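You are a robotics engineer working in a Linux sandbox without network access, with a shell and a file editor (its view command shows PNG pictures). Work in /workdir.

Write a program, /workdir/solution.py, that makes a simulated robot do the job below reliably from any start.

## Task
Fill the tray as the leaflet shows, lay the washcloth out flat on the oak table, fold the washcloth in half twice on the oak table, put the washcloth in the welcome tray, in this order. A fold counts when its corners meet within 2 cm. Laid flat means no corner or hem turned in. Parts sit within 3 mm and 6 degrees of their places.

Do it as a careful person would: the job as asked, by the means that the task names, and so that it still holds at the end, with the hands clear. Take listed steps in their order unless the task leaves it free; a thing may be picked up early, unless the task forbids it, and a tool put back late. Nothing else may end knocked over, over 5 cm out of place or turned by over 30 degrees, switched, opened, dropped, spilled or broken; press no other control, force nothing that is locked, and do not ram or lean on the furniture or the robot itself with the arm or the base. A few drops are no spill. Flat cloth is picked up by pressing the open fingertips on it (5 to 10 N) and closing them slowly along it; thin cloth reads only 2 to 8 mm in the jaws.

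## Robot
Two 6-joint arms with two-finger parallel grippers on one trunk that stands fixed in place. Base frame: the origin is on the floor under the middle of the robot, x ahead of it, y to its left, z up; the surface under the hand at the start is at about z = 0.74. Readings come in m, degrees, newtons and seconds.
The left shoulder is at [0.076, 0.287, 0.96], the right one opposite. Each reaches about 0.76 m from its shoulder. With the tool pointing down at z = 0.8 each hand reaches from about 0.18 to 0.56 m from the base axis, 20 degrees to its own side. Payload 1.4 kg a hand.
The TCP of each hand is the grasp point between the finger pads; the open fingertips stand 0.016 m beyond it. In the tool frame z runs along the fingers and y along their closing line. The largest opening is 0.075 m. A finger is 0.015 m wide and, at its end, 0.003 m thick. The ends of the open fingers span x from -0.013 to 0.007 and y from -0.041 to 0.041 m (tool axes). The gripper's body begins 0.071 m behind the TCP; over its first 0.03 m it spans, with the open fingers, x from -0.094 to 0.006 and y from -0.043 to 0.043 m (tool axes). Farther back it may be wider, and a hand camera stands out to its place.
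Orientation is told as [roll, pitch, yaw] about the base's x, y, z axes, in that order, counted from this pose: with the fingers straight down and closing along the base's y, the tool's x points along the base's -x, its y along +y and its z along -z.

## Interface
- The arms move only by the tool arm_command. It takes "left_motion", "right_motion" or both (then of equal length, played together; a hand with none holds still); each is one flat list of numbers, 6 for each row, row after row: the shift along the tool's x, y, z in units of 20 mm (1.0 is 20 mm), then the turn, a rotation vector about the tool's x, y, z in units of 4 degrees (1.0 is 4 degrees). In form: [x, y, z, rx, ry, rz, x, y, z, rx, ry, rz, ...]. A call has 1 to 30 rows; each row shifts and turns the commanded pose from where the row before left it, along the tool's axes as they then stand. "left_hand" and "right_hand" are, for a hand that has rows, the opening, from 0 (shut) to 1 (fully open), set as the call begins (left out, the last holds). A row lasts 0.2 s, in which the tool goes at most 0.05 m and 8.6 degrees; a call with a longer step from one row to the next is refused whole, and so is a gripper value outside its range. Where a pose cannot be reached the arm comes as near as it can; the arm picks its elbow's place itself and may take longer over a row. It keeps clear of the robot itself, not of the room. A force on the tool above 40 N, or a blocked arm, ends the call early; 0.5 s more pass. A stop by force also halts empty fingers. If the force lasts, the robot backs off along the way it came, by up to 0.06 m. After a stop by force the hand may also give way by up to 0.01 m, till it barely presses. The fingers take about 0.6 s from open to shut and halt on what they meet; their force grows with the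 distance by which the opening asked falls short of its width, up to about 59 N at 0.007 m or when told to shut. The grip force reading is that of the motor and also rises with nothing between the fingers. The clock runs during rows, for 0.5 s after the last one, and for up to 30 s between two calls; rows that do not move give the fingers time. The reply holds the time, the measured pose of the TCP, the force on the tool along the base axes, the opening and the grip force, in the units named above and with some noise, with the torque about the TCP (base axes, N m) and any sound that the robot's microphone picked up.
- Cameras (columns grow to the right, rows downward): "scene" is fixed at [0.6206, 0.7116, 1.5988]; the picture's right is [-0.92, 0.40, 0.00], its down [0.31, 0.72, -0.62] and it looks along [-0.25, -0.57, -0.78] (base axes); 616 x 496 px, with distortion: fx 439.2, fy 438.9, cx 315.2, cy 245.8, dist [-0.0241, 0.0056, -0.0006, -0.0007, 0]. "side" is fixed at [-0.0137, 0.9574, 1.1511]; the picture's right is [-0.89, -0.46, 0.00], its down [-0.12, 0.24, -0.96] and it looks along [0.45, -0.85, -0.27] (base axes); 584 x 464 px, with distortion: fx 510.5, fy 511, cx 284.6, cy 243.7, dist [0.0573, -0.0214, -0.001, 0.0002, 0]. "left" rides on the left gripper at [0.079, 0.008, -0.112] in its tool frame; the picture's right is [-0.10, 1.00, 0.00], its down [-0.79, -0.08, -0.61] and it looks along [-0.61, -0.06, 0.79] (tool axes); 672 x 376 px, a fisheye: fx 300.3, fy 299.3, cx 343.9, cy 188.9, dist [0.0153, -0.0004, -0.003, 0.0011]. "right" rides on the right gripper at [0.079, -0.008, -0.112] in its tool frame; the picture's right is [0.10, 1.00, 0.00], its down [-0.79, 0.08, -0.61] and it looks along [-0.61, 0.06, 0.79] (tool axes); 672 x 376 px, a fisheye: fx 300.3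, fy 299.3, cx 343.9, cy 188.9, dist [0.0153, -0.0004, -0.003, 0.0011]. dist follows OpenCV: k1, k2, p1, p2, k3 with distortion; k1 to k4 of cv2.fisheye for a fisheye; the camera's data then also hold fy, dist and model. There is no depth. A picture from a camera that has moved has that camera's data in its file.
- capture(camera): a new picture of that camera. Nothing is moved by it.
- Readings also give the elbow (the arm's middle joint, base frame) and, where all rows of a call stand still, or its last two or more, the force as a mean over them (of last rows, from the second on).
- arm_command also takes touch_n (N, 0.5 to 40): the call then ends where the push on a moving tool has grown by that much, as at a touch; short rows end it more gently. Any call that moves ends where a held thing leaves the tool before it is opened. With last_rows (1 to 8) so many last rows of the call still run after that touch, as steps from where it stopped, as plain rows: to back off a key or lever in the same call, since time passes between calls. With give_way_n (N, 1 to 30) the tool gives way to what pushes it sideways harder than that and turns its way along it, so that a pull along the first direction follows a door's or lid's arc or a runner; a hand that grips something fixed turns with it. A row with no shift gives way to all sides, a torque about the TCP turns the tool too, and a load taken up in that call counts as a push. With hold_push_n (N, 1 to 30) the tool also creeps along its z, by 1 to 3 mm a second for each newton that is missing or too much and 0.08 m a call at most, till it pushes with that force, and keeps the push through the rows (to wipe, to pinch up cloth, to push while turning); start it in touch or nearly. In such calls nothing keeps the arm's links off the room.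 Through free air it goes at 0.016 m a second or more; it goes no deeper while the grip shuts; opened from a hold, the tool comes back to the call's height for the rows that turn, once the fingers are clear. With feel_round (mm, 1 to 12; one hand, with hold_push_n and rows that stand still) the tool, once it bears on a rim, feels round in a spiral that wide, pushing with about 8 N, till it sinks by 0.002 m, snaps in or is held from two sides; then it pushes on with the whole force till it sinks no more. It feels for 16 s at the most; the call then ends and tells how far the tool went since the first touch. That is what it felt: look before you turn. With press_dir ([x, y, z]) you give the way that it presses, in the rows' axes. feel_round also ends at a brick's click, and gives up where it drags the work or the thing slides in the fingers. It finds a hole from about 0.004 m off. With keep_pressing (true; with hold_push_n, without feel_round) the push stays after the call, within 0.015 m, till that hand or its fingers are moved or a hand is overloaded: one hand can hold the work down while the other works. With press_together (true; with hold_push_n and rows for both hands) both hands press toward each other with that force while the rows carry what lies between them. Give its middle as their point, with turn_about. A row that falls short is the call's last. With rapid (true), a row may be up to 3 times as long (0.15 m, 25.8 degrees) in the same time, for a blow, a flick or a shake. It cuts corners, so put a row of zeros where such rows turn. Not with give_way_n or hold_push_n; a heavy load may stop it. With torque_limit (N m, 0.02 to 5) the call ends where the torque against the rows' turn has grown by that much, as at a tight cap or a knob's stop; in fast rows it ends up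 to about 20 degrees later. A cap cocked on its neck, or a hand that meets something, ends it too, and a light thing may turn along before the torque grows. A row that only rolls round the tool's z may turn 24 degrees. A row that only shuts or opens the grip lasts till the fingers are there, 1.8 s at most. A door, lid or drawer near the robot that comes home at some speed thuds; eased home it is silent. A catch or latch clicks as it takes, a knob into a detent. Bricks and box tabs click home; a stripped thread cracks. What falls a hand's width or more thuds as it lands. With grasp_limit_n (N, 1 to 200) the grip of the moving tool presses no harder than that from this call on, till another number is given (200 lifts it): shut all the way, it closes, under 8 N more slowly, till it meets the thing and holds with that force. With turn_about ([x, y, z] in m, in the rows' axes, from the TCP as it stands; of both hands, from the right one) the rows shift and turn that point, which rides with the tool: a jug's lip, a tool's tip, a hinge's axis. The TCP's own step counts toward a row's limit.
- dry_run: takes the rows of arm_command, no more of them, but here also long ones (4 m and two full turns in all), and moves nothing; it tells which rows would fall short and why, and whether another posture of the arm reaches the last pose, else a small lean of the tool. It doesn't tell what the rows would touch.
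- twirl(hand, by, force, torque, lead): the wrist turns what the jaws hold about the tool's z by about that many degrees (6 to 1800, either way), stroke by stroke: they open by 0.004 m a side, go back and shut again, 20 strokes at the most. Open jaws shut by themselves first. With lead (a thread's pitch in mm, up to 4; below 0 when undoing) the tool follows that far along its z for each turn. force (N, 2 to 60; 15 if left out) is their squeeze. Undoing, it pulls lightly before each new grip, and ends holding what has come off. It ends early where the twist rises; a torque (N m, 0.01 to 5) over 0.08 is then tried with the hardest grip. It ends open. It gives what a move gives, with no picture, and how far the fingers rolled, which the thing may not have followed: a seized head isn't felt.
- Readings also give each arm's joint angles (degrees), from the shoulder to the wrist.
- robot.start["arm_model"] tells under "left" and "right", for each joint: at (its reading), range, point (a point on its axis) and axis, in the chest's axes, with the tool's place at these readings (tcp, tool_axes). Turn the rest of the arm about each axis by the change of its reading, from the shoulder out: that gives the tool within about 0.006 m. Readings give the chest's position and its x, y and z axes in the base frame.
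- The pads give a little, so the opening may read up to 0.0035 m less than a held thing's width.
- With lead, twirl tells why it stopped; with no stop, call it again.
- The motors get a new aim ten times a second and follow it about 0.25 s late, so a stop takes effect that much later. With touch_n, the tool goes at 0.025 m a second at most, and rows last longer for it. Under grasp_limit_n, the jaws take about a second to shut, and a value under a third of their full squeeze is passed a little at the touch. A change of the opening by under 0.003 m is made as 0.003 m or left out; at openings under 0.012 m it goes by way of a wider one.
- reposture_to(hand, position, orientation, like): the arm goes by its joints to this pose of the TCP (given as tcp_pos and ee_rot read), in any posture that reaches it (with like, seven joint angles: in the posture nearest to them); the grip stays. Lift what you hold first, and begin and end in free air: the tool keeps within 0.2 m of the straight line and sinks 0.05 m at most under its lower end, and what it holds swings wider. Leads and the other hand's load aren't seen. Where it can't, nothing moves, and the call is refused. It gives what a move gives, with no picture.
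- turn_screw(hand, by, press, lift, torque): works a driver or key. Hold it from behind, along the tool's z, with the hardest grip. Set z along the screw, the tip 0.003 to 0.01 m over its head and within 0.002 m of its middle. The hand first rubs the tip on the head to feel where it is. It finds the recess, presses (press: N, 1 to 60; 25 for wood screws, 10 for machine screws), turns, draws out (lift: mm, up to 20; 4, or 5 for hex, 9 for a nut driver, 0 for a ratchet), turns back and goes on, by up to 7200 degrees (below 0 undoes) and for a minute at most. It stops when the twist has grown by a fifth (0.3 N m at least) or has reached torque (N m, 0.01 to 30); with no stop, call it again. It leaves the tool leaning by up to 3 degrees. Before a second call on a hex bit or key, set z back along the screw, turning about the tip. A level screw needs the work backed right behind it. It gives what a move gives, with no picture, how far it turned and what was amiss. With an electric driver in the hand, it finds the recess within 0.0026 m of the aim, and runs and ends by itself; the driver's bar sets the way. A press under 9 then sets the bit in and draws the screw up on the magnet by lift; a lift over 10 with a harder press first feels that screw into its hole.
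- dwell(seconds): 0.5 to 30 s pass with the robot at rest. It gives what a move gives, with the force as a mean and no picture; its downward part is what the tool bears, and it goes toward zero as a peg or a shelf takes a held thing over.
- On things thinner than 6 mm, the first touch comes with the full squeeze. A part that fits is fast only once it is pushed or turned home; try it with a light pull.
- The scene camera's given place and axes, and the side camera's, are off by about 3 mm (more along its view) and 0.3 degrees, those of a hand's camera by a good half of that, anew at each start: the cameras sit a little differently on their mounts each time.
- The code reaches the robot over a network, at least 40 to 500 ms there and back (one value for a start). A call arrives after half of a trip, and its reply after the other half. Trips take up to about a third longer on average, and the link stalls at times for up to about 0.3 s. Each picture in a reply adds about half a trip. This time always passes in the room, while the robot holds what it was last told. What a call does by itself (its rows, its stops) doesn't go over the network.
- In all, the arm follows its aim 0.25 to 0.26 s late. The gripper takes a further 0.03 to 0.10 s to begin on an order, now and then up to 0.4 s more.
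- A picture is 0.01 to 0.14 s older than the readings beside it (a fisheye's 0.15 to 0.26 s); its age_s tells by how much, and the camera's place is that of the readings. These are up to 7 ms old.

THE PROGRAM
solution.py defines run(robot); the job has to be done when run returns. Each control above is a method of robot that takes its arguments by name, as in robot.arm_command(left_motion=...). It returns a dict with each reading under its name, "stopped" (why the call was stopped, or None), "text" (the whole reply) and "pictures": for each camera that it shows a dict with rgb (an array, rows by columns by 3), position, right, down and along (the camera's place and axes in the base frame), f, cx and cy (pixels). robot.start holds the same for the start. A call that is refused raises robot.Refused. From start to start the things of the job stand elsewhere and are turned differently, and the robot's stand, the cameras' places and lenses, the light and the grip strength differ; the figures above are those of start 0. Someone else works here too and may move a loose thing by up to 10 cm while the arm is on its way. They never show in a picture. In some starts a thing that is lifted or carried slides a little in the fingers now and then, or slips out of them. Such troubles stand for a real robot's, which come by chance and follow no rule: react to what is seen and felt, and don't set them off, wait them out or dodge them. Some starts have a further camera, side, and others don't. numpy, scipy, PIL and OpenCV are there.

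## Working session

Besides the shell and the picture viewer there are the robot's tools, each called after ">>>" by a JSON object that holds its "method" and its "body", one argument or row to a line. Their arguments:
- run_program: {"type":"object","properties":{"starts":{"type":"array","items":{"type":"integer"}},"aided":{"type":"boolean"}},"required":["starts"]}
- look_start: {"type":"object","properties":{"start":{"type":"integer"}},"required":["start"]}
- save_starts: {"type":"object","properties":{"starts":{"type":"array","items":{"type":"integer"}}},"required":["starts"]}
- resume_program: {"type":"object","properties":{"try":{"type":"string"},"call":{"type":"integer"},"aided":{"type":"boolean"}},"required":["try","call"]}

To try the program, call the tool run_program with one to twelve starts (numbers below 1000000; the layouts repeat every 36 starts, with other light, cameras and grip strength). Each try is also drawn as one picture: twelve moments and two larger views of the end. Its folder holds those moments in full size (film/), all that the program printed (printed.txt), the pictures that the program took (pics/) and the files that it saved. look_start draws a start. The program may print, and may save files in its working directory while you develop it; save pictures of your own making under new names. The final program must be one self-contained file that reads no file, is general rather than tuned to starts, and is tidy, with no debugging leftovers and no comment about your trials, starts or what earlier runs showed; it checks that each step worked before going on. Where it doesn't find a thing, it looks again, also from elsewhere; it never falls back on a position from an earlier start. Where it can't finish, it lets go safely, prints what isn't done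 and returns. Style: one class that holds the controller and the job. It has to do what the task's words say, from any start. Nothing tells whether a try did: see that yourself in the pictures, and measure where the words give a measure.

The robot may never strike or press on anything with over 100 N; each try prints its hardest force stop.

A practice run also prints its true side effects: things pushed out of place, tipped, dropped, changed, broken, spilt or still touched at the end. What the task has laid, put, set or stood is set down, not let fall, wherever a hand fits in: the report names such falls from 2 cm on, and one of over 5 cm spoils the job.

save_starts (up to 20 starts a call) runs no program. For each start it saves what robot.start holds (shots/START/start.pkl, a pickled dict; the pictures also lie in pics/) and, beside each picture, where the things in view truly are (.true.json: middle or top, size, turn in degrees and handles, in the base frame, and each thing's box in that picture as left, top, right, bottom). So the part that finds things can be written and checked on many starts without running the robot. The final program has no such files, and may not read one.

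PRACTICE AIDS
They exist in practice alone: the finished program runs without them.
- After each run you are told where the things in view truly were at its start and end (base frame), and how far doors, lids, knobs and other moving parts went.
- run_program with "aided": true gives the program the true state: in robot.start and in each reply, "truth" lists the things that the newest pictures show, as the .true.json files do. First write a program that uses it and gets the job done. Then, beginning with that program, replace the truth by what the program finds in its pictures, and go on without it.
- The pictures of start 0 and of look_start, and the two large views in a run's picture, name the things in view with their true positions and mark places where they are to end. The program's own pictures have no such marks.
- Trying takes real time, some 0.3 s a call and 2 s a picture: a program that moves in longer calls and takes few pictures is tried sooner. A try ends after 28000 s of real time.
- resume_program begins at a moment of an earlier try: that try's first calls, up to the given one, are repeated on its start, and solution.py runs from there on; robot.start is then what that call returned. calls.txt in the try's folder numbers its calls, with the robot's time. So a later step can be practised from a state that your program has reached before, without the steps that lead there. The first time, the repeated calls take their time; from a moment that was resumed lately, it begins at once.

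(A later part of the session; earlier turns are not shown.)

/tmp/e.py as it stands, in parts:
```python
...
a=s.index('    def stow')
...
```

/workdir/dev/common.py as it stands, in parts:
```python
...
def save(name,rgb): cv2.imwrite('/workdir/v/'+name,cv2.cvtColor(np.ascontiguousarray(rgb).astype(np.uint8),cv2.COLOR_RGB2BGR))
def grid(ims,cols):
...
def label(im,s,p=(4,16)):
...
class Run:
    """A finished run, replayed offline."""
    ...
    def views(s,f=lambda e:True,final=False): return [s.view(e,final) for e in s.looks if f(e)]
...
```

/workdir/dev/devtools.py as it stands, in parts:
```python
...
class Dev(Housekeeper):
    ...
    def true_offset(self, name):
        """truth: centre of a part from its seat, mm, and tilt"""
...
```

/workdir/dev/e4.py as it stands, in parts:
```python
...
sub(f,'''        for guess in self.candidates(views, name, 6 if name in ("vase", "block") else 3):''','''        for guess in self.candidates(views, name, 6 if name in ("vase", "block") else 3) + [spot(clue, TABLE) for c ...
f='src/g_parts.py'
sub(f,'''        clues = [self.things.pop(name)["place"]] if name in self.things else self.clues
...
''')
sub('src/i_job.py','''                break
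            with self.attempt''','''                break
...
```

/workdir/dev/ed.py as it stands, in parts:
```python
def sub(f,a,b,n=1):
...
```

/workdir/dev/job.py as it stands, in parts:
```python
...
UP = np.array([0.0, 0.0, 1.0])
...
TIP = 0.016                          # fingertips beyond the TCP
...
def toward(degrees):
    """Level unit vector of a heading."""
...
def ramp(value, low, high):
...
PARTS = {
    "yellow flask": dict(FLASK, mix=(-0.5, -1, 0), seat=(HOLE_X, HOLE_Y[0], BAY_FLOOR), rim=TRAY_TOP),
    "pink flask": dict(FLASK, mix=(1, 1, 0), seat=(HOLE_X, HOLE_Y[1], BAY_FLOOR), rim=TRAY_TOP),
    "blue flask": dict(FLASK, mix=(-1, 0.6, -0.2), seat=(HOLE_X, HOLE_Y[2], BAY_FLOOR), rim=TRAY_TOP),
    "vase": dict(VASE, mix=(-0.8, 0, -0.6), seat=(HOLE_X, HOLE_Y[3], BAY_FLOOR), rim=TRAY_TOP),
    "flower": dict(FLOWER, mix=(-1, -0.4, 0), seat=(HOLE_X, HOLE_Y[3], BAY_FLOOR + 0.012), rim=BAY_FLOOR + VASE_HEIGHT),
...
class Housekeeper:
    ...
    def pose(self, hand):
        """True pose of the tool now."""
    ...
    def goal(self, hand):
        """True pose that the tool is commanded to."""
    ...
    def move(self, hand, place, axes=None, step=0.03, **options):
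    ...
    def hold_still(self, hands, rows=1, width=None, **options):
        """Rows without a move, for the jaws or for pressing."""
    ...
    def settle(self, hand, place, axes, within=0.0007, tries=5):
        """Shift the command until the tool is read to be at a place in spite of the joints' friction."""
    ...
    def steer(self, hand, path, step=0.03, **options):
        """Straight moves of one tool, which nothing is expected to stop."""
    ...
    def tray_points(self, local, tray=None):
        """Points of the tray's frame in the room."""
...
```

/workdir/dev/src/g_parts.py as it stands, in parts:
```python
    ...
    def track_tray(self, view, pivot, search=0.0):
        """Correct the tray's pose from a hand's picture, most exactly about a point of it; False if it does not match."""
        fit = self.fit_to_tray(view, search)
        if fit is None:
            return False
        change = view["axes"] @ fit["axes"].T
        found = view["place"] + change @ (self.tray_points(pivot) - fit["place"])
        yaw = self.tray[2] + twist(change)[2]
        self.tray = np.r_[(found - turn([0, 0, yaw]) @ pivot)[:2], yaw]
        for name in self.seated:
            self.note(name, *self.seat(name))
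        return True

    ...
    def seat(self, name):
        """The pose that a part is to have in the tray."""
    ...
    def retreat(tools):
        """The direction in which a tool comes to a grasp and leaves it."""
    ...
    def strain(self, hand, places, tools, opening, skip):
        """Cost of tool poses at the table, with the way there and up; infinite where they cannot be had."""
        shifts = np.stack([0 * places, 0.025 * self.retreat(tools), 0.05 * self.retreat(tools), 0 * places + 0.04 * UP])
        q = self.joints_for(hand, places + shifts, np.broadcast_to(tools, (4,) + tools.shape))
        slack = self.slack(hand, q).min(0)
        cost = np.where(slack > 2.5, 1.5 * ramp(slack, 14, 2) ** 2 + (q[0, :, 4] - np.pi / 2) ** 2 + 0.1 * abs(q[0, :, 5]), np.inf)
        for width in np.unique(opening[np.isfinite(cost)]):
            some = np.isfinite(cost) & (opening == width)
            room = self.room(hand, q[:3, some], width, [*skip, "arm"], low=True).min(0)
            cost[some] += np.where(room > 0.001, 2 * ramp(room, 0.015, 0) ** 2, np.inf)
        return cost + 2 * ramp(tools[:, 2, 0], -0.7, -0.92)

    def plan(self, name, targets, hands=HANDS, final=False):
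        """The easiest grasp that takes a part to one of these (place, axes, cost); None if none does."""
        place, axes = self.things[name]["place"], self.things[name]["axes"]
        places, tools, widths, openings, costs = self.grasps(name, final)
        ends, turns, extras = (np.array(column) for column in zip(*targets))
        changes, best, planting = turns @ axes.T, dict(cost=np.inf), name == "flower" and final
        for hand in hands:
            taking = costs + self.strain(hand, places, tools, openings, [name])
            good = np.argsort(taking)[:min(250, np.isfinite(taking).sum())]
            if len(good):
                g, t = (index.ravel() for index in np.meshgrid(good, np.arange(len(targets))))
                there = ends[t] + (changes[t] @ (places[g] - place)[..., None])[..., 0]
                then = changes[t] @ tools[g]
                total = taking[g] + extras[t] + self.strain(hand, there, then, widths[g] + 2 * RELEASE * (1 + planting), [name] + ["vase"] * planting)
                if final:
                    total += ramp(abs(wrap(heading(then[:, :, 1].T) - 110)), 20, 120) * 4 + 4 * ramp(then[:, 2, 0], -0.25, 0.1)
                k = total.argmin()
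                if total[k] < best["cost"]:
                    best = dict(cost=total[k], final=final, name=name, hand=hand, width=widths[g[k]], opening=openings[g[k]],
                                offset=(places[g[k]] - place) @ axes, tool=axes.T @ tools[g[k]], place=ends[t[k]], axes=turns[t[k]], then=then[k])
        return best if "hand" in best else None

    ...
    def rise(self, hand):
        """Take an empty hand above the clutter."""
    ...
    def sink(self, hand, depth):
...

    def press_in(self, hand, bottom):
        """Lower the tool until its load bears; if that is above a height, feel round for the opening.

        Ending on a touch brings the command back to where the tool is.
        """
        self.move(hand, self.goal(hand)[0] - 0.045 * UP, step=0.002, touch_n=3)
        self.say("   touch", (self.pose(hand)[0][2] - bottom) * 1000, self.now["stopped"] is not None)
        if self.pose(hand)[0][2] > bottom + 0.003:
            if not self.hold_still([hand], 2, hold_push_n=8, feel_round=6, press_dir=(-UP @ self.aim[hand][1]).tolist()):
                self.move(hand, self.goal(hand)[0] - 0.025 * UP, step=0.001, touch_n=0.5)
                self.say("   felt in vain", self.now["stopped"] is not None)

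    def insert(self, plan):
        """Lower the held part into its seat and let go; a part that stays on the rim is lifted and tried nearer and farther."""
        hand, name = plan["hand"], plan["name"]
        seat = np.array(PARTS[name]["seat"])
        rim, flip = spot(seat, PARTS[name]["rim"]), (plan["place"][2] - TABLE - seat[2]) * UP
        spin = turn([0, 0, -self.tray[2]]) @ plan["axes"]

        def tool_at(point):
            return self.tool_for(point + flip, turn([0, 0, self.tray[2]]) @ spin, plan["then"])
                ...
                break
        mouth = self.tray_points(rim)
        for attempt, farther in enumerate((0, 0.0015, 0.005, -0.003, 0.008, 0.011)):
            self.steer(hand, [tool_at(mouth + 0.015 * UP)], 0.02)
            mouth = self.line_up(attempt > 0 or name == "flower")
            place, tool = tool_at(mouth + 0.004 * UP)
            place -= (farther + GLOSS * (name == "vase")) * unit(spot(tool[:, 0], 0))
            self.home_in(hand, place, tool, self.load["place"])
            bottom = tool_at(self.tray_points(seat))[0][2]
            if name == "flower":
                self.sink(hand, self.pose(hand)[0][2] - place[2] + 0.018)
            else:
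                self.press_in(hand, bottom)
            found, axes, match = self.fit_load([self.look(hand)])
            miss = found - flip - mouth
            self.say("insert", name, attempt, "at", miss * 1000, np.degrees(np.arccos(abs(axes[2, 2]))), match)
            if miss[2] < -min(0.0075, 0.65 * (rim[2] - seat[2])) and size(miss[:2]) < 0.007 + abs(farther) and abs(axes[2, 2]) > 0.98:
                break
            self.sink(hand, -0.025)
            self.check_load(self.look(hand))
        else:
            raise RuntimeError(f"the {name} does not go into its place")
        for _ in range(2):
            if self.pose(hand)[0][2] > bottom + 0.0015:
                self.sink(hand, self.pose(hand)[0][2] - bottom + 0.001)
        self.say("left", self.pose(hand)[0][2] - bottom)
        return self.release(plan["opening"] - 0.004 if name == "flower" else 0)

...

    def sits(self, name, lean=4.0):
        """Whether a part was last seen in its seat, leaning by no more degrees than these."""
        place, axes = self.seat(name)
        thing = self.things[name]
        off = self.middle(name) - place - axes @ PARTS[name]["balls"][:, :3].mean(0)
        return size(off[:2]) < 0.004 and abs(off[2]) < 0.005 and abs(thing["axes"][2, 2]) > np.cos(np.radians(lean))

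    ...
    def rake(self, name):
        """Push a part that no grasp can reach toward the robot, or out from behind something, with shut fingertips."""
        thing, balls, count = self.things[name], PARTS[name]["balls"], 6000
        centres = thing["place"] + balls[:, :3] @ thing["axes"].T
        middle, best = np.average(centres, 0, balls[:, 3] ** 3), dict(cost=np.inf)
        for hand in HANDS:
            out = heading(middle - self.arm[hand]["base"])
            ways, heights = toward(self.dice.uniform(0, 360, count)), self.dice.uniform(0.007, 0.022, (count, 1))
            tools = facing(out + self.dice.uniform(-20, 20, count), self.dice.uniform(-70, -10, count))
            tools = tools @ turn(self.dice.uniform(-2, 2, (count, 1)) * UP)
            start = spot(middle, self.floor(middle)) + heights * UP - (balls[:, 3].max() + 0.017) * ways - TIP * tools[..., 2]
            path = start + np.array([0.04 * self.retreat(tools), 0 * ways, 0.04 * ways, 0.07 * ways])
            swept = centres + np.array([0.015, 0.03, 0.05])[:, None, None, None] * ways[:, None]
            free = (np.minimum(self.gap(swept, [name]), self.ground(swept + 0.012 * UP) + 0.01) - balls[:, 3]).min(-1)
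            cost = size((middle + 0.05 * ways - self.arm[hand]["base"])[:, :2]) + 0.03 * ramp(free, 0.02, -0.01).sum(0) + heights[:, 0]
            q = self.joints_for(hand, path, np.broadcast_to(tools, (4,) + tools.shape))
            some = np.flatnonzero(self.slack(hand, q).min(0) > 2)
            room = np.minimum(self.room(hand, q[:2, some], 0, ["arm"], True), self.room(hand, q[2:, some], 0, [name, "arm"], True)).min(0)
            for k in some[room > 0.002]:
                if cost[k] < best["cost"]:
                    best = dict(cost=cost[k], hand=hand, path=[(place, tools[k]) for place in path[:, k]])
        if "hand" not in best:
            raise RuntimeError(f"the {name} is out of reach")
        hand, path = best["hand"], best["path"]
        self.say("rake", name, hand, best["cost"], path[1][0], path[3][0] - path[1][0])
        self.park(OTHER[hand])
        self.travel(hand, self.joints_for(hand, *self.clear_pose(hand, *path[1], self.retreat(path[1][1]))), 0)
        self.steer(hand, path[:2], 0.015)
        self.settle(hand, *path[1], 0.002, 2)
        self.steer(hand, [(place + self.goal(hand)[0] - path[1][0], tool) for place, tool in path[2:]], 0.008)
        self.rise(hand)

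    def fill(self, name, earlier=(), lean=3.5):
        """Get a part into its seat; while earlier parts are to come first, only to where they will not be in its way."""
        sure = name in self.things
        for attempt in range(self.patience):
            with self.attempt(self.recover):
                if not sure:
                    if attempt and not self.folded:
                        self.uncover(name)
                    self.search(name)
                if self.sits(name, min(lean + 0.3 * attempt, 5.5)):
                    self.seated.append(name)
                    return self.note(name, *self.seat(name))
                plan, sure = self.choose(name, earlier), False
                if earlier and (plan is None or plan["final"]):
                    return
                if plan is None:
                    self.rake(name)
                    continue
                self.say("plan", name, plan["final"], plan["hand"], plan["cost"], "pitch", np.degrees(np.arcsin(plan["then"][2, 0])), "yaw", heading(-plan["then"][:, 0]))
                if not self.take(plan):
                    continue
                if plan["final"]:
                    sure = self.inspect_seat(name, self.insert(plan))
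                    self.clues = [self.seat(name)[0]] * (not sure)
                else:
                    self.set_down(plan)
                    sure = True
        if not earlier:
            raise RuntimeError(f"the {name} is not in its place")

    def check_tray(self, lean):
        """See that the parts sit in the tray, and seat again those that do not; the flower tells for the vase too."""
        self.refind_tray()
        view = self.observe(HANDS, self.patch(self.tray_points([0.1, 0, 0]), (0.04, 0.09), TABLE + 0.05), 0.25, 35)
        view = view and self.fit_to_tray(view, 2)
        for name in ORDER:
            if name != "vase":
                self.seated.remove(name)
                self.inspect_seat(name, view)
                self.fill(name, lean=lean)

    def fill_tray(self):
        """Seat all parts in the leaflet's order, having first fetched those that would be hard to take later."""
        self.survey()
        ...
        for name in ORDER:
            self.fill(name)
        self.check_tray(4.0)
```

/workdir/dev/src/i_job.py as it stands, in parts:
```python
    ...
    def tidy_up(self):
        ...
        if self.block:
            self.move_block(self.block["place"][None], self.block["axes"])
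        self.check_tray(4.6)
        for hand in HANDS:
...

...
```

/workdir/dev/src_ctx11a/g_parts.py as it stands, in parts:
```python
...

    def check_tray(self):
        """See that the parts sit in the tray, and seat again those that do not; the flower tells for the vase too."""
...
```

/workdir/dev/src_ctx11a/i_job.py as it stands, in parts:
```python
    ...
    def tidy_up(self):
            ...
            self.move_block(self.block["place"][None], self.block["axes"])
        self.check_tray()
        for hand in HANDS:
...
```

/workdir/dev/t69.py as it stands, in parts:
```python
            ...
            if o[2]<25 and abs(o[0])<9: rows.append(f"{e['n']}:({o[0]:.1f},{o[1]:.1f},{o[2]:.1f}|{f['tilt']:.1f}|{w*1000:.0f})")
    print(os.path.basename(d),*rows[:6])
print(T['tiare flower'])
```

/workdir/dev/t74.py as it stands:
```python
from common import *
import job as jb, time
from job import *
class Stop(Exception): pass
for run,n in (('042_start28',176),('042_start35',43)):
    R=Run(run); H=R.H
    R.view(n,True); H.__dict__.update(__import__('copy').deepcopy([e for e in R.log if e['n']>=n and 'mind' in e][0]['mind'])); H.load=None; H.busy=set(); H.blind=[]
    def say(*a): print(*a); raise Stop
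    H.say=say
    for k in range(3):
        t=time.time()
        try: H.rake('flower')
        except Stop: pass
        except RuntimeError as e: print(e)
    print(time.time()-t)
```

```bash
cd /workdir/runs; for s in 5 20 3; do echo == $s; grep -E "touch|felt|insert|TROUBLE|inspect|plan" 045_start$s/notes.txt | sed -E 's/ t=[0-9]+//; s/ +/ /g' | cut -c1-84 | head -42; done
```

```text
== 5
[37] plan soap False right 2.654 pitch -40 yaw -4.139
[46] plan soap False right 3.348 pitch -40 yaw -5.585
[65] plan flower False left 3.296 pitch -40 yaw -71.38
[87] plan yellow flask True right 0.004148 pitch -24.95 yaw 10.94
[105] touch 19.87 True
[107] felt in vain True
[108] insert yellow flask 0 at [ 0.6719 0.5848 -14.6182] 1.564 0.7585
[114] plan pink flask True right 0.4987 pitch -25.06 yaw -2.772
[134] touch 18.95 True
[136] felt in vain True
[137] insert pink flask 0 at [ 1.6336 -1.0595 -15.2853] 1.007 0.854
[143] plan blue flask True right 0.4687 pitch -25.05 yaw -1.401
[160] touch 18.52 True
[162] felt in vain True
[163] insert blue flask 0 at [ 0.5758 -1.3533 -15.1191] 0.6434 0.8985
[169] plan vase True right 0.6452 pitch -25.1 yaw 3.36
[186] touch 13.25 True
[188] felt in vain True
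[189] insert vase 0 at [ 10.0518 1.2322 -15.7341] 8.089 0.4316
[196] touch 17.42 True
[198] felt in vain True
[199] insert vase 1 at [ 8.2815 1.7886 -13.9656] 1.626 0.4753
[206] plan flower True right 3.57 pitch -70.06 yaw 0.1963
[222] TROUBLE the place of the flower is not to be seen
[239] plan flower True right 3.411 pitch -69.88 yaw 1.152
[256] TROUBLE the place of the flower is not to be seen
[273] plan flower True right 3.46 pitch -70.06 yaw 1.115
[290] TROUBLE the place of the flower is not to be seen
[306] plan flower True right 3.659 pitch -69.97 yaw 1.208
[323] TROUBLE the place of the flower is not to be seen
[340] plan flower True right 1.08 pitch -30 yaw 50.18
[347] plan flower True right 3.686 pitch -69.99 yaw 1.136
[364] TROUBLE the place of the flower is not to be seen
[381] plan flower True right 3.849 pitch -69.92 yaw 1.297
[399] TROUBLE the place of the flower is not to be seen
[415] plan flower True right 4.107 pitch -69.93 yaw 1.292
[432] TROUBLE the place of the flower is not to be seen
== 20
[42] plan flower False left 2.322 pitch -25 yaw -67.94
[62] plan yellow flask True right 0.2609 pitch -39.82 yaw 21.33
[82] touch 17.09 True
[84] felt in vain True
[85] insert yellow flask 0 at [ 9.0791 1.6303 -14.7836] 2.792 0.8929
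[95] touch 14.03 True
[97] felt in vain True
[98] insert yellow flask 1 at [ 17.914 6.2056 -12.1558] 8.054 0.6754
[109] touch 15.99 True
[111] felt in vain True
[112] insert yellow flask 2 at [30.9942 -3.7123 2.6625] 11.7 0.4929
[116] TROUBLE the place of the yellow flask is not to be seen
[133] inspect yellow flask 0 [-0.4857 -0.5186 -3.3557] 2.199
[137] plan yellow flask True right 0.1723 pitch -34.93 yaw 24.42
[161] touch 15.5 True
[163] felt in vain True
[164] insert yellow flask 0 at [ 5.507 3.1465 -15.4054] 2.439 0.9094
[170] plan pink flask True right 0.5763 pitch -24.91 yaw -3.518
[189] touch 18.08 True
[191] felt in vain True
[192] insert pink flask 0 at [ 0.7522 0.6591 -15.0093] 2.84 0.8324
[198] plan blue flask True right 0.5811 pitch -24.97 yaw -4.737
[216] touch 18.01 True
[218] felt in vain True
[219] insert blue flask 0 at [ 0.9609 -1.554 -15.0146] 2.588 0.9016
[225] plan vase True right 0.7905 pitch -30.1 yaw -3.632
[246] touch 16.62 True
[248] insert vase 0 at [ 2.2988 0.6018 -13.3665] 0.9342 0.1203
[256] plan flower True right 1.135 pitch -34.99 yaw 48.72
[280] insert flower 0 at [ -0.46 2.3843 -10.7997] 0.561 0.9847
[291] inspect flower 0.9201 [-0.1307 1.0564 -0.2042] 0.3924
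[291] plan soap True right 1.589 pitch -24.99 yaw -4.242
[300] plan soap True right 0.922 pitch -30.01 yaw -4.183
[316] touch 8.324 True
[318] felt in vain True
[319] insert soap 0 at [ 3.9266 0.7509 -2.1831] 2.276 0.9041
[332] touch 8.569 True
[334] felt in vain True
[335] insert soap 1 at [ 0.7249 0.7691 -3.5382] 0.3441 0.9404
[346] touch 9.547 True
[348] felt in vain True
[349] insert soap 2 at [16.7371 1.8034 0.1706] 6.847 0.8631
== 3
[37] plan flower False right 2.332 pitch -25 yaw 103.7
[57] plan yellow flask True right 0.01591 pitch -25.18 yaw 16.84
[75] touch 15.98 True
[77] felt in vain True
[78] insert yellow flask 0 at [ -1.8326 -0.4357 -14.2867] 4.884 0.872
[85] plan pink flask True right 0.6239 pitch -25.19 yaw -3.699
[103] touch 16.41 True
[105] felt in vain True
[106] insert pink flask 0 at [ 2.0211 -1.1176 -15.0695] 2.449 0.8628
[112] plan blue flask True right 0.5091 pitch -24.97 yaw 1.442
[130] touch 11.4 True
[132] felt in vain True
[133] insert blue flask 0 at [ -0.3133 -0.6598 -14.5952] 3.011 0.9326
[140] plan vase True right 0.6679 pitch -24.88 yaw 3.283
[159] touch 16.82 True
[161] felt in vain True
[162] insert vase 0 at [ 1.5216 0.9737 -15.9142] 3.116 0.4716
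[168] plan flower True right 1.374 pitch -39.94 yaw 49.66
[191] insert flower 0 at [ 0.2229 0.8736 -13.3869] 0.5033 0.9373
[204] inspect flower 0.9602 [ 0.2455 -1.5558 0.2374] 6.569
[204] plan flower True right 0.9941 pitch -18.45 yaw 49.82
[225] insert flower 0 at [ -0.5401 -0.826 -13.1258] 0.4312 0.8552
[236] inspect flower 0.6163 [-0.7276 -0.9067 0.5838] 4.049
[236] plan soap True right 1.539 pitch -34.98 yaw 0.3566
[253] touch 1.64 True
[254] insert soap 0 at [ 0.9498 0.8415 -8.314 ] 0.2489 0.7405
[271] inspect flower 0.9338 [-1.6416 -1.7148 0.5207] 6.422
[271] plan flower True right 1.071 pitch -18.62 yaw 47.8
[294] insert flower 0 at [ -0.0296 -0.6958 -11.2193] 0.4019 0.8865
[305] inspect flower 0.685 [ 0.3197 -1.3093 0.9916] 3.278
```

```bash
cd /workdir/dev; sed -i 's/rows\[:6\]/rows[:int(sys.argv[2])]/; /^print(T/d' t69.py; python3 t69.py 045 24 | sed 's/\.0//g'; cd ../runs;  for s in 20 27; do echo == $s; grep -B4 -E "insert soap" 045_start$s/notes.txt | grep -E "touch|felt|insert|true" | sed -E 's/ t=[0-9]+//; s/ +/ /g' | cut -c1-84 | head -12; done; for s in 28 35; do echo == $s; grep -E "flower|TROUBLE" 045_start$s/notes.txt | sed -E 's/ t=[0-9]+//; s/ +/ /g' | cut -c1-100 | head -24; done
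```

```text
045_start20 281:(-1,2,2.5|1|39) 282:(-1,2,1.5|1|39) 283:(0,2,0.5|1|43) 284:(0,2,-0.5|0|57) 285:(0,2,-0.5|0|57) 286:(0,2,-0.5|0|0) 287:(0,2,-0.5|0|57) 288:(0,2,-0.5|0|75) 289:(0,2,-0.5|0|0) 290:(0,2,-0.5|0|75) 291:(0,2,-0.5|0|0)
045_start27 243:(1,-1,22.5|2|39) 244:(1,-1,22.5|2|0) 245:(1,-1,0.5|2|39) 246:(1,-1,0.5|2|39) 247:(1,0,0.5|4|43) 248:(-1,1,-0.5|6|57) 249:(-1,1,-0.5|6|57) 250:(-1,1,-0.5|6|0) 251:(-1,1,-0.5|6|57) 252:(-1,1,-0.5|6|75) 253:(-1,1,-0.5|6|0) 254:(-1,1,-0.5|6|75) 255:(-1,1,-0.5|6|0) 288:(1,0,1.5|1|38) 289:(1,0,-0.5|1|38) 290:(1,0,-0.5|1|38) 291:(0,-1,-0.5|0|42) 292:(0,-1,-0.5|0|57) 293:(0,-1,-0.5|0|57) 294:(0,-1,-0.5|0|0) 295:(0,-1,-0.5|0|57) 296:(0,-1,-0.5|0|75) 297:(0,-1,-0.5|0|0) 298:(0,-1,-0.5|0|75)
045_start28
045_start3 190:(0,0,22.5|2|39) 191:(0,0,22.5|2|0) 192:(1,0,0.5|2|39) 193:(2,0,-0.5|2|39) 194:(2,1,0.5|5|43) 195:(0,2,-0.5|7|57) 196:(0,2,-0.5|7|57) 197:(0,2,-0.5|7|0) 198:(0,2,-0.5|7|57) 199:(0,2,-0.5|7|75) 200:(0,2,-0.5|7|0) 201:(0,2,-0.5|7|75) 202:(0,2,-0.5|7|0) 203:(0,2,-0.5|7|75) 204:(0,2,-0.5|7|0) 224:(-1,-1,23.5|1|40) 225:(-1,-1,22.5|1|0) 226:(-1,0,-0.5|1|40) 227:(-1,0,-0.5|1|40) 228:(-1,-1,-0.5|0|44) 229:(2,0,0.5|5|57) 230:(2,2,0.5|5|57) 231:(2,2,0.5|5|0) 232:(2,2,0.5|5|57)
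045_start35
045_start5
== 20
[316] touch 8.324 True
[318] felt in vain True
[319] insert soap 0 at [ 3.9266 0.7509 -2.1831] 2.276 0.9041
[332] touch 8.569 True
[334] felt in vain True
[335] insert soap 1 at [ 0.7249 0.7691 -3.5382] 0.3441 0.9404
[346] touch 9.547 True
[348] felt in vain True
[349] insert soap 2 at [16.7371 1.8034 0.1706] 6.847 0.8631
[359] touch 11.71 True
[361] felt in vain True
[362] insert soap 3 at [-1.0964 0.8851 -5.6164] 3.069 0.9994
== 27
[317] touch 8.979 True
[319] felt in vain True
[320] insert soap 0 at [-1.9167 -1.0424 -3.8323] 1.831 0.9115
[332] touch 8.958 True
[334] felt in vain True
[335] insert soap 1 at [-2.2366 -0.2424 -4.0339] 2.807 0.9824
[348] touch 11.93 True
[350] felt in vain True
[351] insert soap 2 at [16.6278 1.5895 2.0711] 12.05 0.7693
[362] touch 11.93 True
[364] felt in vain True
[365] insert soap 3 at [-2.0379 -0.1356 -3.5983] 3.299 0.989
== 28
[37] missing ['flower']
[37] search flower
[42] plan flower False right 10.59 pitch -36.52 yaw 43.15
[45] track flower False [0. 0. 0.] err [-0.2 0.8 0.3]
[49] uncover flower 0.1761
[49] search flower
[54] plan flower False right 13.56 pitch -36.52 yaw 43.36
[57] track flower True [1.6 2. 0. ] err [0. 1.3 0.8]
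[59] track flower False [0. 0. 0.] err [0. 1.3 0.8]
[77] uncover flower 0.1852
[77] search flower
[220] rake flower right 0.7415 [0.7244 0.0109 0.7664] [ 0.0071 -0.0696 0. ]
[222] TROUBLE a straight move is beyond the right arm
[228] uncover flower 0.2314
[228] search flower
[232] rake flower right 0.7495 [0.7261 0.0068 0.7687] [ 0.0117 -0.069 0. ]
[242] uncover flower 0.2325
[242] search flower
[246] rake flower right 0.7209 [ 0.7537 -0.099 0.7573] [-0.0385 0.0585 0. ]
[256] uncover flower 0.2211
[256] search flower
[260] rake flower right 0.7642 [ 0.7235 -0.0002 0.7651] [ 0.0288 -0.0638 0. ]
[269] uncover flower 0.2371
[269] search flower
== 35
[171] rake flower left 0.7454 [0.7441 0.0704 0.7673] [0.0019 0.07 0. ]
[182] uncover flower 0.2263
[182] search flower
[186] TROUBLE the flower is out of reach
[191] uncover flower 0.2125
[191] search flower
[200] rake flower left 0.7576 [0.761 0.0932 0.7663] [0.002 0.07 0. ]
[202] TROUBLE a straight move is beyond the left arm
[208] uncover flower 0.2276
[208] search flower
[213] rake flower left 0.7735 [0.7395 0.0895 0.7675] [0.0213 0.0667 0. ]
[224] uncover flower 0.2141
[224] search flower
[229] rake flower left 0.8244 [0.7671 0.1861 0.764 ] [ 0.0001 -0.07 0. ]
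[239] uncover flower 0.2292
[239] search flower
[244] TROUBLE the flower is out of reach
[248] uncover flower 0.211
[248] search flower
[252] rake flower left 0.763 [0.7448 0.0635 0.7687] [0.019 0.0674 0. ]
[264] uncover flower 0.2477
[264] search flower
[269] TROUBLE the flower is out of reach
```

```bash
cd /workdir/dev; sed -n '/^\[5[4-9] /p;/^\[[67][0-9] /p' ../runs/045_start28/notes.txt | cut -c1-120; cat > t76.py <<'EOF'
import sys
from common import *
import job as jb
R=Run(sys.argv[1]); H=R.H; a,b=int(sys.argv[2]),int(sys.argv[3])
ims=[label(v['rgb'],f"{v['n']} {v['camera']} {v['tag']}") for v in R.views(lambda e:a<=e['n']<=b and e['camera']!='scene')]
print(len(ims)); k=int(sys.argv[4]) if len(sys.argv)>4 else 1
save('a.png',grid(ims[::k][:8],2))
for e in R.log:
    if a<=e['n']<=b and e['kind']=='arm_command' and len(sys.argv)>5:
        t=e['truth'].get('tiare flower',{}); print(e['n'],e['pose']['right'][0] if 'pose' in e else '',e['reply']['right_gripper_width'],t.get('centre'),t.get('tilt'))
EOF
python3 t76.py 045_start28 55 70 1 v
```

```text
[54 t=141] plan flower False right 13.56 pitch -36.52 yaw 43.36
[57 t=152]   track flower True [1.6 2.  0. ] err [0.  1.3 0.8]
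[59 t=154]   track flower False [0. 0. 0.] err [0.  1.3 0.8]
[77 t=190] uncover flower 0.1852
[77 t=190] search flower
4
55 [ 0.253 -0.503  1.021] 0.0749 [0.692, -0.011, 0.751] 75
56 [ 0.6   -0.073  0.873] 0.068 [0.692, -0.011, 0.751] 75
58 [ 0.643 -0.04   0.806] 0.068 [0.692, -0.011, 0.751] 75
60 [ 0.667 -0.025  0.771] 0.068 [0.692, -0.011, 0.751] 75
61 [ 0.668 -0.023  0.771] 0.068 [0.692, -0.011, 0.751] 75
62 [ 0.672 -0.02   0.775] 0.0 [0.73, -0.01, 0.751] 75
64 [ 0.669 -0.021  0.77 ] 0.0 [0.73, -0.01, 0.751] 75
65 [ 0.669 -0.021  0.771] 0.004 [0.73, -0.01, 0.751] 75
66 [ 0.67  -0.021  0.772] 0.0677 [0.73, -0.01, 0.751] 75
67 [ 0.645 -0.035  0.803] 0.0677 [0.73, -0.01, 0.751] 75
69 [ 0.645 -0.035  0.862] 0.0677 [0.73, -0.01, 0.751] 75
70 [0.462 0.051 0.971] 0.0746 [0.73, -0.01, 0.751] 75
```

View /workdir/v/a.png

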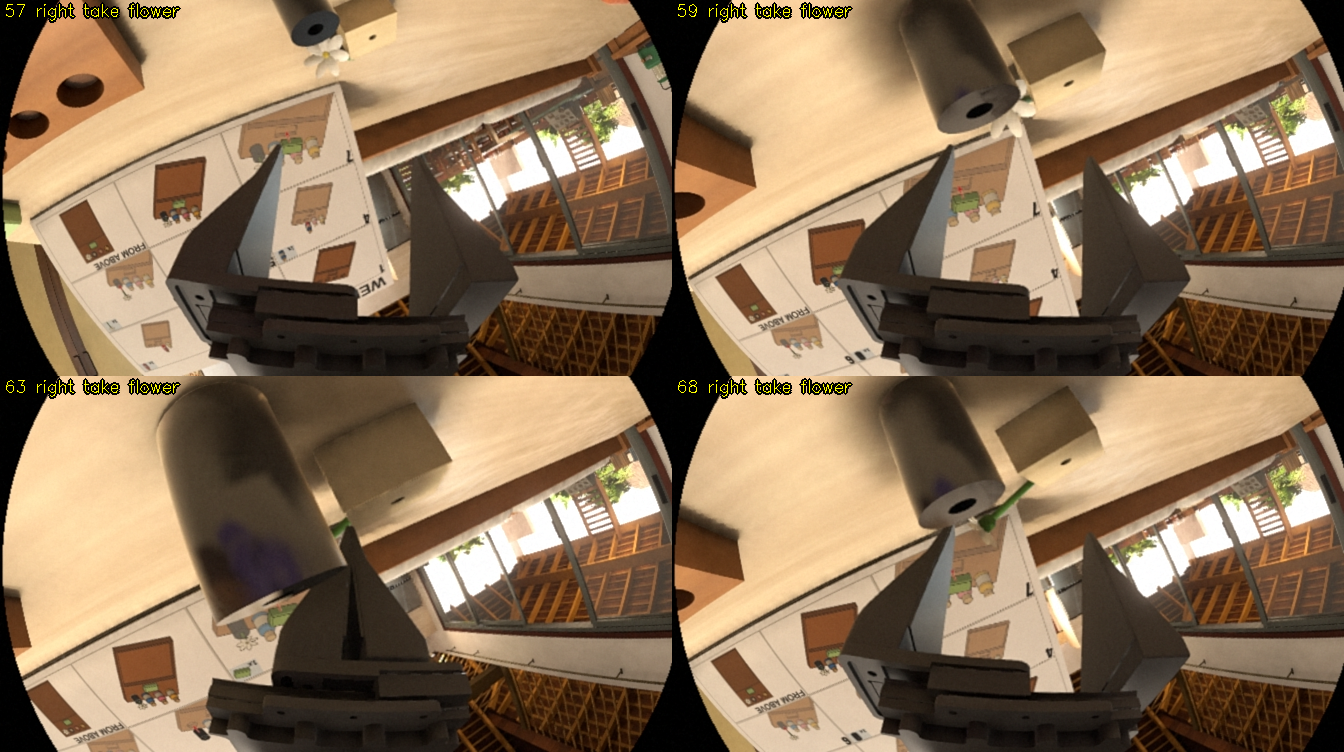

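```bash
cd /workdir/dev; cat > t77.py <<'EOF'
import sys
from common import *
log=pickle.load(open(f'/workdir/runs/{sys.argv[1]}/log.pkl','rb'))['log']; hand=sys.argv[4]
for e in log:
    if int(sys.argv[2])<=e['n']<=int(sys.argv[3]) and e['kind']=='arm_command' and 'pose' in e:
        t=e['truth'].get('tiare flower',{}); b=e['truth'].get('flower block',{}); p,a=e['pose'][hand]
        print(e['n'],(p+0.016*a[:,2]),np.degrees(np.arccos(-a[2,2])).round(),t.get('centre'),t.get('tilt'),t.get('yaw'),b.get('centre'),np.round(e['reply'][hand+'_ft_force']))
EOF
python3 t77.py 045_start35 171 179 left; python3 t77.py 045_start35 213 220 left; cd ../runs; grep -h "plan flower False" 0[2-4]*/notes.txt | awk '{printf "%.0f ",$7}' | tr ' ' '\n' | sort -n | uniq -c | tr '\n' ';'
```

```text
171 [0.251 0.518 1.006] 15.0 [0.751, 0.08, 0.751] 75 -168.0 [0.699, 0.09, 0.754] [ 0. -1.  0.]
172 [0.251 0.518 1.007] 15.0 [0.751, 0.08, 0.751] 75 -168.0 None [-1. -1.  1.]
173 [0.655 0.125 0.874] 59.0 [0.751, 0.08, 0.751] 75 -168.0 [0.699, 0.09, 0.754] [-4.  0.  0.]
174 [0.751 0.063 0.763] 60.0 [0.751, 0.08, 0.751] 75 -168.0 [0.699, 0.09, 0.754] [-1.  1.  0.]
175 [0.758 0.061 0.764] 60.0 [0.751, 0.08, 0.751] 75 -168.0 [0.7, 0.09, 0.754] [ 2. -1.  0.]
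176 [0.758 0.061 0.766] 62.0 [0.751, 0.08, 0.751] 75 -168.0 [0.7, 0.09, 0.754] [-2.  1.  2.]
177 [0.762 0.124 0.768] 62.0 [0.748, 0.107, 0.751] 75 163.0 [0.704, 0.143, 0.754] [ 7. -2. -2.]
178 [0.754 0.13  0.866] 59.0 [0.748, 0.107, 0.751] 75 163.0 [0.704, 0.143, 0.754] [-1.  0. -1.]
179 [0.371 0.156 0.983] 30.0 [0.748, 0.107, 0.751] 75 163.0 [0.704, 0.143, 0.754] [ 3. -0.  2.]
214 [0.658 0.13  0.868] 55.0 [0.748, 0.107, 0.751] 75 163.0 [0.704, 0.143, 0.754] [ 5. -1. -2.]
215 [0.748 0.081 0.767] 56.0 [0.748, 0.107, 0.751] 75 163.0 [0.704, 0.143, 0.754] [-1.  1.  1.]
216 [0.748 0.082 0.754] 55.0 [0.748, 0.107, 0.751] 75 163.0 [0.704, 0.143, 0.754] [-8.  3.  3.]
217 [0.751 0.083 0.758] 55.0 [0.748, 0.107, 0.751] 75 163.0 [0.704, 0.143, 0.754] [-8.  2.  1.]
218 [0.775 0.149 0.761] 55.0 [0.746, 0.135, 0.751] 75 134.0 [0.711, 0.172, 0.754] [-6.  1.  2.]
219 [0.769 0.148 0.862] 59.0 [0.746, 0.135, 0.751] 75 134.0 [0.711, 0.172, 0.754] [-6.  1. -0.]
220 [0.433 0.037 0.958] 32.0 [0.746, 0.135, 0.751] 75 134.0 [0.711, 0.172, 0.754] [ 2. -1. -0.]
     15 2;     14 3;      3 4;      2 8;      2 11;      1 14;
```

```bash
cd /workdir/dev; python3 - <<'EOF'
from ed import sub
g='src/g_parts.py'
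s=open(g).read()
a=s.index('    def press_in(');b=s.index('    def insert(')
s=s[:a]+'''    def press_in(self, hand, level):
        """Let the tool creep down until its load bears; if that is above a level, feel round for the opening.

        Ending on a touch brings the command back to where the tool is.
        """
        down = (-UP @ self.aim[hand][1]).tolist()
        stopped = self.hold_still([hand], 12, hold_push_n=4, press_dir=down)
        self.say("   crept", (self.pose(hand)[0][2] - level) * 1000, stopped, self.true_offset(self.load["name"]))
        if self.pose(hand)[0][2] > level:
            stopped = self.hold_still([hand], 2, hold_push_n=8, feel_round=6, press_dir=down)
            self.say("   felt", (self.pose(hand)[0][2] - level) * 1000, stopped is not None, self.true_offset(self.load["name"]))
        if not stopped:
            self.move(hand, self.goal(hand)[0] - 0.025 * UP, step=0.001, touch_n=0.5)

'''+s[b:]
open(g,'w').write(s)
sub(g,'''            bottom = tool_at(self.tray_points(seat))[0][2]
            if name == "flower":
                self.sink(hand, self.pose(hand)[0][2] - place[2] + 0.018)
            else:
                self.press_in(hand, bottom)
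''','''            depth = min(rim[2] - seat[2], 0.016, (place + TIP * tool[:, 2] - mouth)[2] - 0.008)
            if name == "vase" or attempt and "flask" in name:
                self.press_in(hand, place[2] - 0.004 - depth / 2)
            else:
                self.sink(hand, self.pose(hand)[0][2] - place[2] + 0.017)
''')
sub(g,'''            if miss[2] < -min(0.0075, 0.65 * (rim[2] - seat[2])) and''','''            if miss[2] < -0.42 * depth and''')
sub(g,'''        for _ in range(2):
            if self.pose(hand)[0][2] > bottom + 0.0015:''','''        bottom = tool_at(self.tray_points(seat))[0][2]
        for _ in range(1 + (name == "flower")):
            if self.pose(hand)[0][2] > bottom + 0.0015:''')
sub(g,'''+ 4 * ramp(then[:, 2, 0], -0.25, 0.1)
''','''+ 4 * ramp(then[:, 2, 0], -0.25, 0.1)
                    total[then[:, 2, 0] < -0.85] = np.inf
''')
sub(g,'''        """Push a part that no grasp can reach toward the robot, or out from behind something, with shut fingertips."""
        thing, balls, count = self.things[name], PARTS[name]["balls"], 6000
''','''        """Push a part that is hard to grasp toward the robot with shut fingertips; False if no hand can."""
        thing, balls, count = self.things[name], PARTS[name]["balls"], 6000
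''')
sub(g,'''            ways, heights = toward(self.dice.uniform(0, 360, count)), self.dice.uniform(0.007, 0.022, (count, 1))
''','''            ways, heights = -toward(out + self.dice.uniform(-70, 70, count)), self.dice.uniform(0.007, 0.022, (count, 1))
''')
sub(g,'''[0.04 * self.retreat(tools), 0 * ways, 0.04 * ways, 0.07 * ways])''','''[0.04 * self.retreat(tools)] + [far * ways for far in (0, 0.018, 0.036, 0.053, 0.07)])''')
sub(g,"(4,) + tools.shape))\n            some","(6,) + tools.shape))\n            some")
sub(g,"some[room > 0.002]","some[room > 0.003]")
sub(g,'''            raise RuntimeError(f"the {name} is out of reach")
        hand, path = best''','''            return False
        hand, path = best''')
sub(g,"path[3][0] - path[1][0])\n","path[-1][0] - path[1][0])\n")
sub(g,'''        self.steer(hand, path[:2], 0.015)
        self.settle(hand, *path[1], 0.002, 2)
        self.steer(hand, [(place + self.goal(hand)[0] - path[1][0], tool) for place, tool in path[2:]], 0.008)
        self.rise(hand)

    def fill(self, name, earlier=(), lean=3.5):''','''        self.steer(hand, path, 0.01)
        self.rise(hand)
        return True

    def fill(self, name, earlier=()):''')
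sub(g,"self.sits(name, min(lean + 0.3 * attempt, 5.5))","self.sits(name, attempt)")
sub(g,'''    def sits(self, name, lean=4.0):
        """Whether a part was last seen in its seat, leaning by no more degrees than these."""''','''    def sits(self, name, tries=0):
        """Whether a part was last seen upright in its seat; the more tries it has taken, the more lean will do."""''')
sub(g,"np.cos(np.radians(lean))","np.cos(np.radians(min(3.6 + 0.3 * tries, 5.5)))")
sub(g,'''                if earlier and (plan is None or plan["final"]):
                    return
                if plan is None:
                    self.rake(name)
                    continue
''','''                awkward = plan is None or plan["cost"] > 9
                if earlier and (awkward or plan["final"]):
                    return
                if awkward and self.rake(name) or plan is None:
                    continue
''')
sub(g,"def check_tray(self, lean):","def check_tray(self):")
sub(g,"self.fill(name, lean=lean)","self.fill(name)")
sub(g,"self.check_tray(4.0)","self.check_tray()")
sub('src/i_job.py',"self.check_tray(4.6)","self.check_tray()")
EOF
python3 build.py; python3 t74.py; python3 build.py parts; grep -h -A12 "plan flower False [a-z]* [78]\." ../runs/0[2-4]*/notes.txt | grep -E "plan|TROUBLE" | cut -c1-100
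```

```text
[56 t=130] plan flower False right 8.447 pitch -28.32 yaw 52.91
[78 t=173] plan flower False right 8.332 pitch -45 yaw 72.83
[98 t=210] plan yellow flask True right 0.01123 pitch -25.03 yaw 21.02Traceback (most recent call last):
  File "/workdir/dev/t74.py", line 12, in <module>
    try: H.rake('flower')
         ~~~~~~^^^^^^^^^^
  File "/workdir/dev/job.py", line 1713, in rake
    room = np.minimum(self.room(hand, q[:2, some], 0, ["arm"], True), self.room(hand, q[2:, some], 0, [name, "arm"], True)).min(0)
           ~~~~~~~~~~^^^^^^^^^^^^^^^^^^^^^^^^^^^^^^^^^^^^^^^^^^^^^^^^^^^^^^^^^^^^^^^^^^^^^^^^^^^^^^^^^^^^^^^^^^^^^^^^^^^^^^
ValueError: operands could not be broadcast together with shapes (2,1473) (4,1473) 
```

```bash
cd /workdir/dev; ls; wc -l src/*.py; grep -n "def rake" -A75 src/g_parts.py
```

```text
__pycache__
build.py
calib.pkl
common.py
cv.py
cz.py
devtools.py
e1.py
e2.py
e3.py
e4.py
ed.py
exp
fs.py
fs1.py
fs2.py
go.sh
job.py
kin.py
lg.py
ov.py
rp.py
sheet.py
src
src_ctx10a
src_ctx11a
src_ctx6
src_ctx9a
st.py
t1.py
t10.py
t11.py
t12.py
t13.py
t14.py
t15.py
t16.py
t17.py
t18.py
t19.py
t2.py
t20.py
t21.py
t22.py
t23.py
t24.py
t25.py
t26.py
t27.py
t28.py
t29.py
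t3.py
t30.py
t31.py
t32.py
t33.py
t34.py
t35.py
t36.py
t4.py
t40.py
t41.py
t42.py
t43.py
t44.py
t45.py
t46.py
t47.py
t48.py
t5.py
t50.py
t51.py
t52.py
t53.py
t54.py
t55.py
t56.py
t57.py
t58.py
t59.py
t6.py
t60.py
t61.py
t62.py
t63.py
t64.py
t65.py
t66.py
t67.py
t68.py
t69.py
t7.py
t70.py
t71.py
t72.py
t73.py
t74.py
t75.py
t76.py
t77.py
t8.py
t9.py
trayfit.py
zoom.py
   174 src/a_head.py
   233 src/b_arm.py
   266 src/c_sight.py
   219 src/d_plan.py
    14 src/e_reach.py
   237 src/f_find.py
   632 src/g_parts.py
   565 src/h_cloth.py
    65 src/i_job.py
  2405 total
553:    def rake(self, name):
554-        """Push a part that is hard to grasp toward the robot with shut fingertips; False if no hand can."""
555-        thing, balls, count = self.things[name], PARTS[name]["balls"], 6000
556-        centres = thing["place"] + balls[:, :3] @ thing["axes"].T
557-        middle, best = np.average(centres, 0, balls[:, 3] ** 3), dict(cost=np.inf)
558-        for hand in HANDS:
559-            out = heading(middle - self.arm[hand]["base"])
560-            ways, heights = -toward(out + self.dice.uniform(-70, 70, count)), self.dice.uniform(0.007, 0.022, (count, 1))
561-            tools = facing(out + self.dice.uniform(-20, 20, count), self.dice.uniform(-70, -10, count))
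562-            tools = tools @ turn(self.dice.uniform(-2, 2, (count, 1)) * UP)
563-            start = spot(middle, self.floor(middle)) + heights * UP - (balls[:, 3].max() + 0.017) * ways - TIP * tools[..., 2]
564-            path = start + np.array([0.04 * self.retreat(tools)] + [far * ways for far in (0, 0.018, 0.036, 0.053, 0.07)])
565-            swept = centres + np.array([0.015, 0.03, 0.05])[:, None, None, None] * ways[:, None]
566-            free = (np.minimum(self.gap(swept, [name]), self.ground(swept + 0.012 * UP) + 0.01) - balls[:, 3]).min(-1)
567-            cost = size((middle + 0.05 * ways - self.arm[hand]["base"])[:, :2]) + 0.03 * ramp(free, 0.02, -0.01).sum(0) + heights[:, 0]
568-            q = self.joints_for(hand, path, np.broadcast_to(tools, (6,) + tools.shape))
569-            some = np.flatnonzero(self.slack(hand, q).min(0) > 2)
570-            room = np.minimum(self.room(hand, q[:2, some], 0, ["arm"], True), self.room(hand, q[2:, some], 0, [name, "arm"], True)).min(0)
571-            for k in some[room > 0.003]:
572-                if cost[k] < best["cost"]:
573-                    best = dict(cost=cost[k], hand=hand, path=[(place, tools[k]) for place in path[:, k]])
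574-        if "hand" not in best:
575-            return False
576-        hand, path = best["hand"], best["path"]
577-        self.say("rake", name, hand, best["cost"], path[1][0], path[-1][0] - path[1][0])
578-        self.park(OTHER[hand])
579-        self.travel(hand, self.joints_for(hand, *self.clear_pose(hand, *path[1], self.retreat(path[1][1]))), 0)
580-        self.steer(hand, path, 0.01)
581-        self.rise(hand)
582-        return True
583-
584-    def fill(self, name, earlier=()):
585-        """Get a part into its seat; while earlier parts are to come first, only to where they will not be in its way."""
586-        sure = name in self.things
587-        for attempt in range(self.patience):
588-            with self.attempt(self.recover):
589-                if not sure:
590-                    if attempt and not self.folded:
591-                        self.uncover(name)
592-                    self.search(name)
593-                if self.sits(name, attempt):
594-                    self.seated.append(name)
595-                    return self.note(name, *self.seat(name))
596-                plan, sure = self.choose(name, earlier), False
597-                awkward = plan is None or plan["cost"] > 9
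598-                if earlier and (awkward or plan["final"]):
599-                    return
600-                if awkward and self.rake(name) or plan is None:
601-                    continue
602-                self.say("plan", name, plan["final"], plan["hand"], plan["cost"], "pitch", np.degrees(np.arcsin(plan["then"][2, 0])), "yaw", heading(-plan["then"][:, 0]))
603-                if not self.take(plan):
604-                    continue
605-                if plan["final"]:
606-                    sure = self.inspect_seat(name, self.insert(plan))
607-                    self.clues = [self.seat(name)[0]] * (not sure)
608-                else:
609-                    self.set_down(plan)
610-                    sure = True
611-        if not earlier:
612-            raise RuntimeError(f"the {name} is not in its place")
613-
614-    def check_tray(self):
615-        """See that the parts sit in the tray, and seat again those that do not; the flower tells for the vase too."""
616-        self.refind_tray()
617-        view = self.observe(HANDS, self.patch(self.tray_points([0.1, 0, 0]), (0.04, 0.09), TABLE + 0.05), 0.25, 35)
618-        view = view and self.fit_to_tray(view, 2)
619-        for name in ORDER:
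620-            if name != "vase":
621-                self.seated.remove(name)
622-                self.inspect_seat(name, view)
623-                self.fill(name)
624-
625-    def fill_tray(self):
626-        """Seat all parts in the leaflet's order, having first fetched those that would be hard to take later."""
627-        self.survey()
628-        for k in range(len(ORDER) - 1, 0, -1):
```

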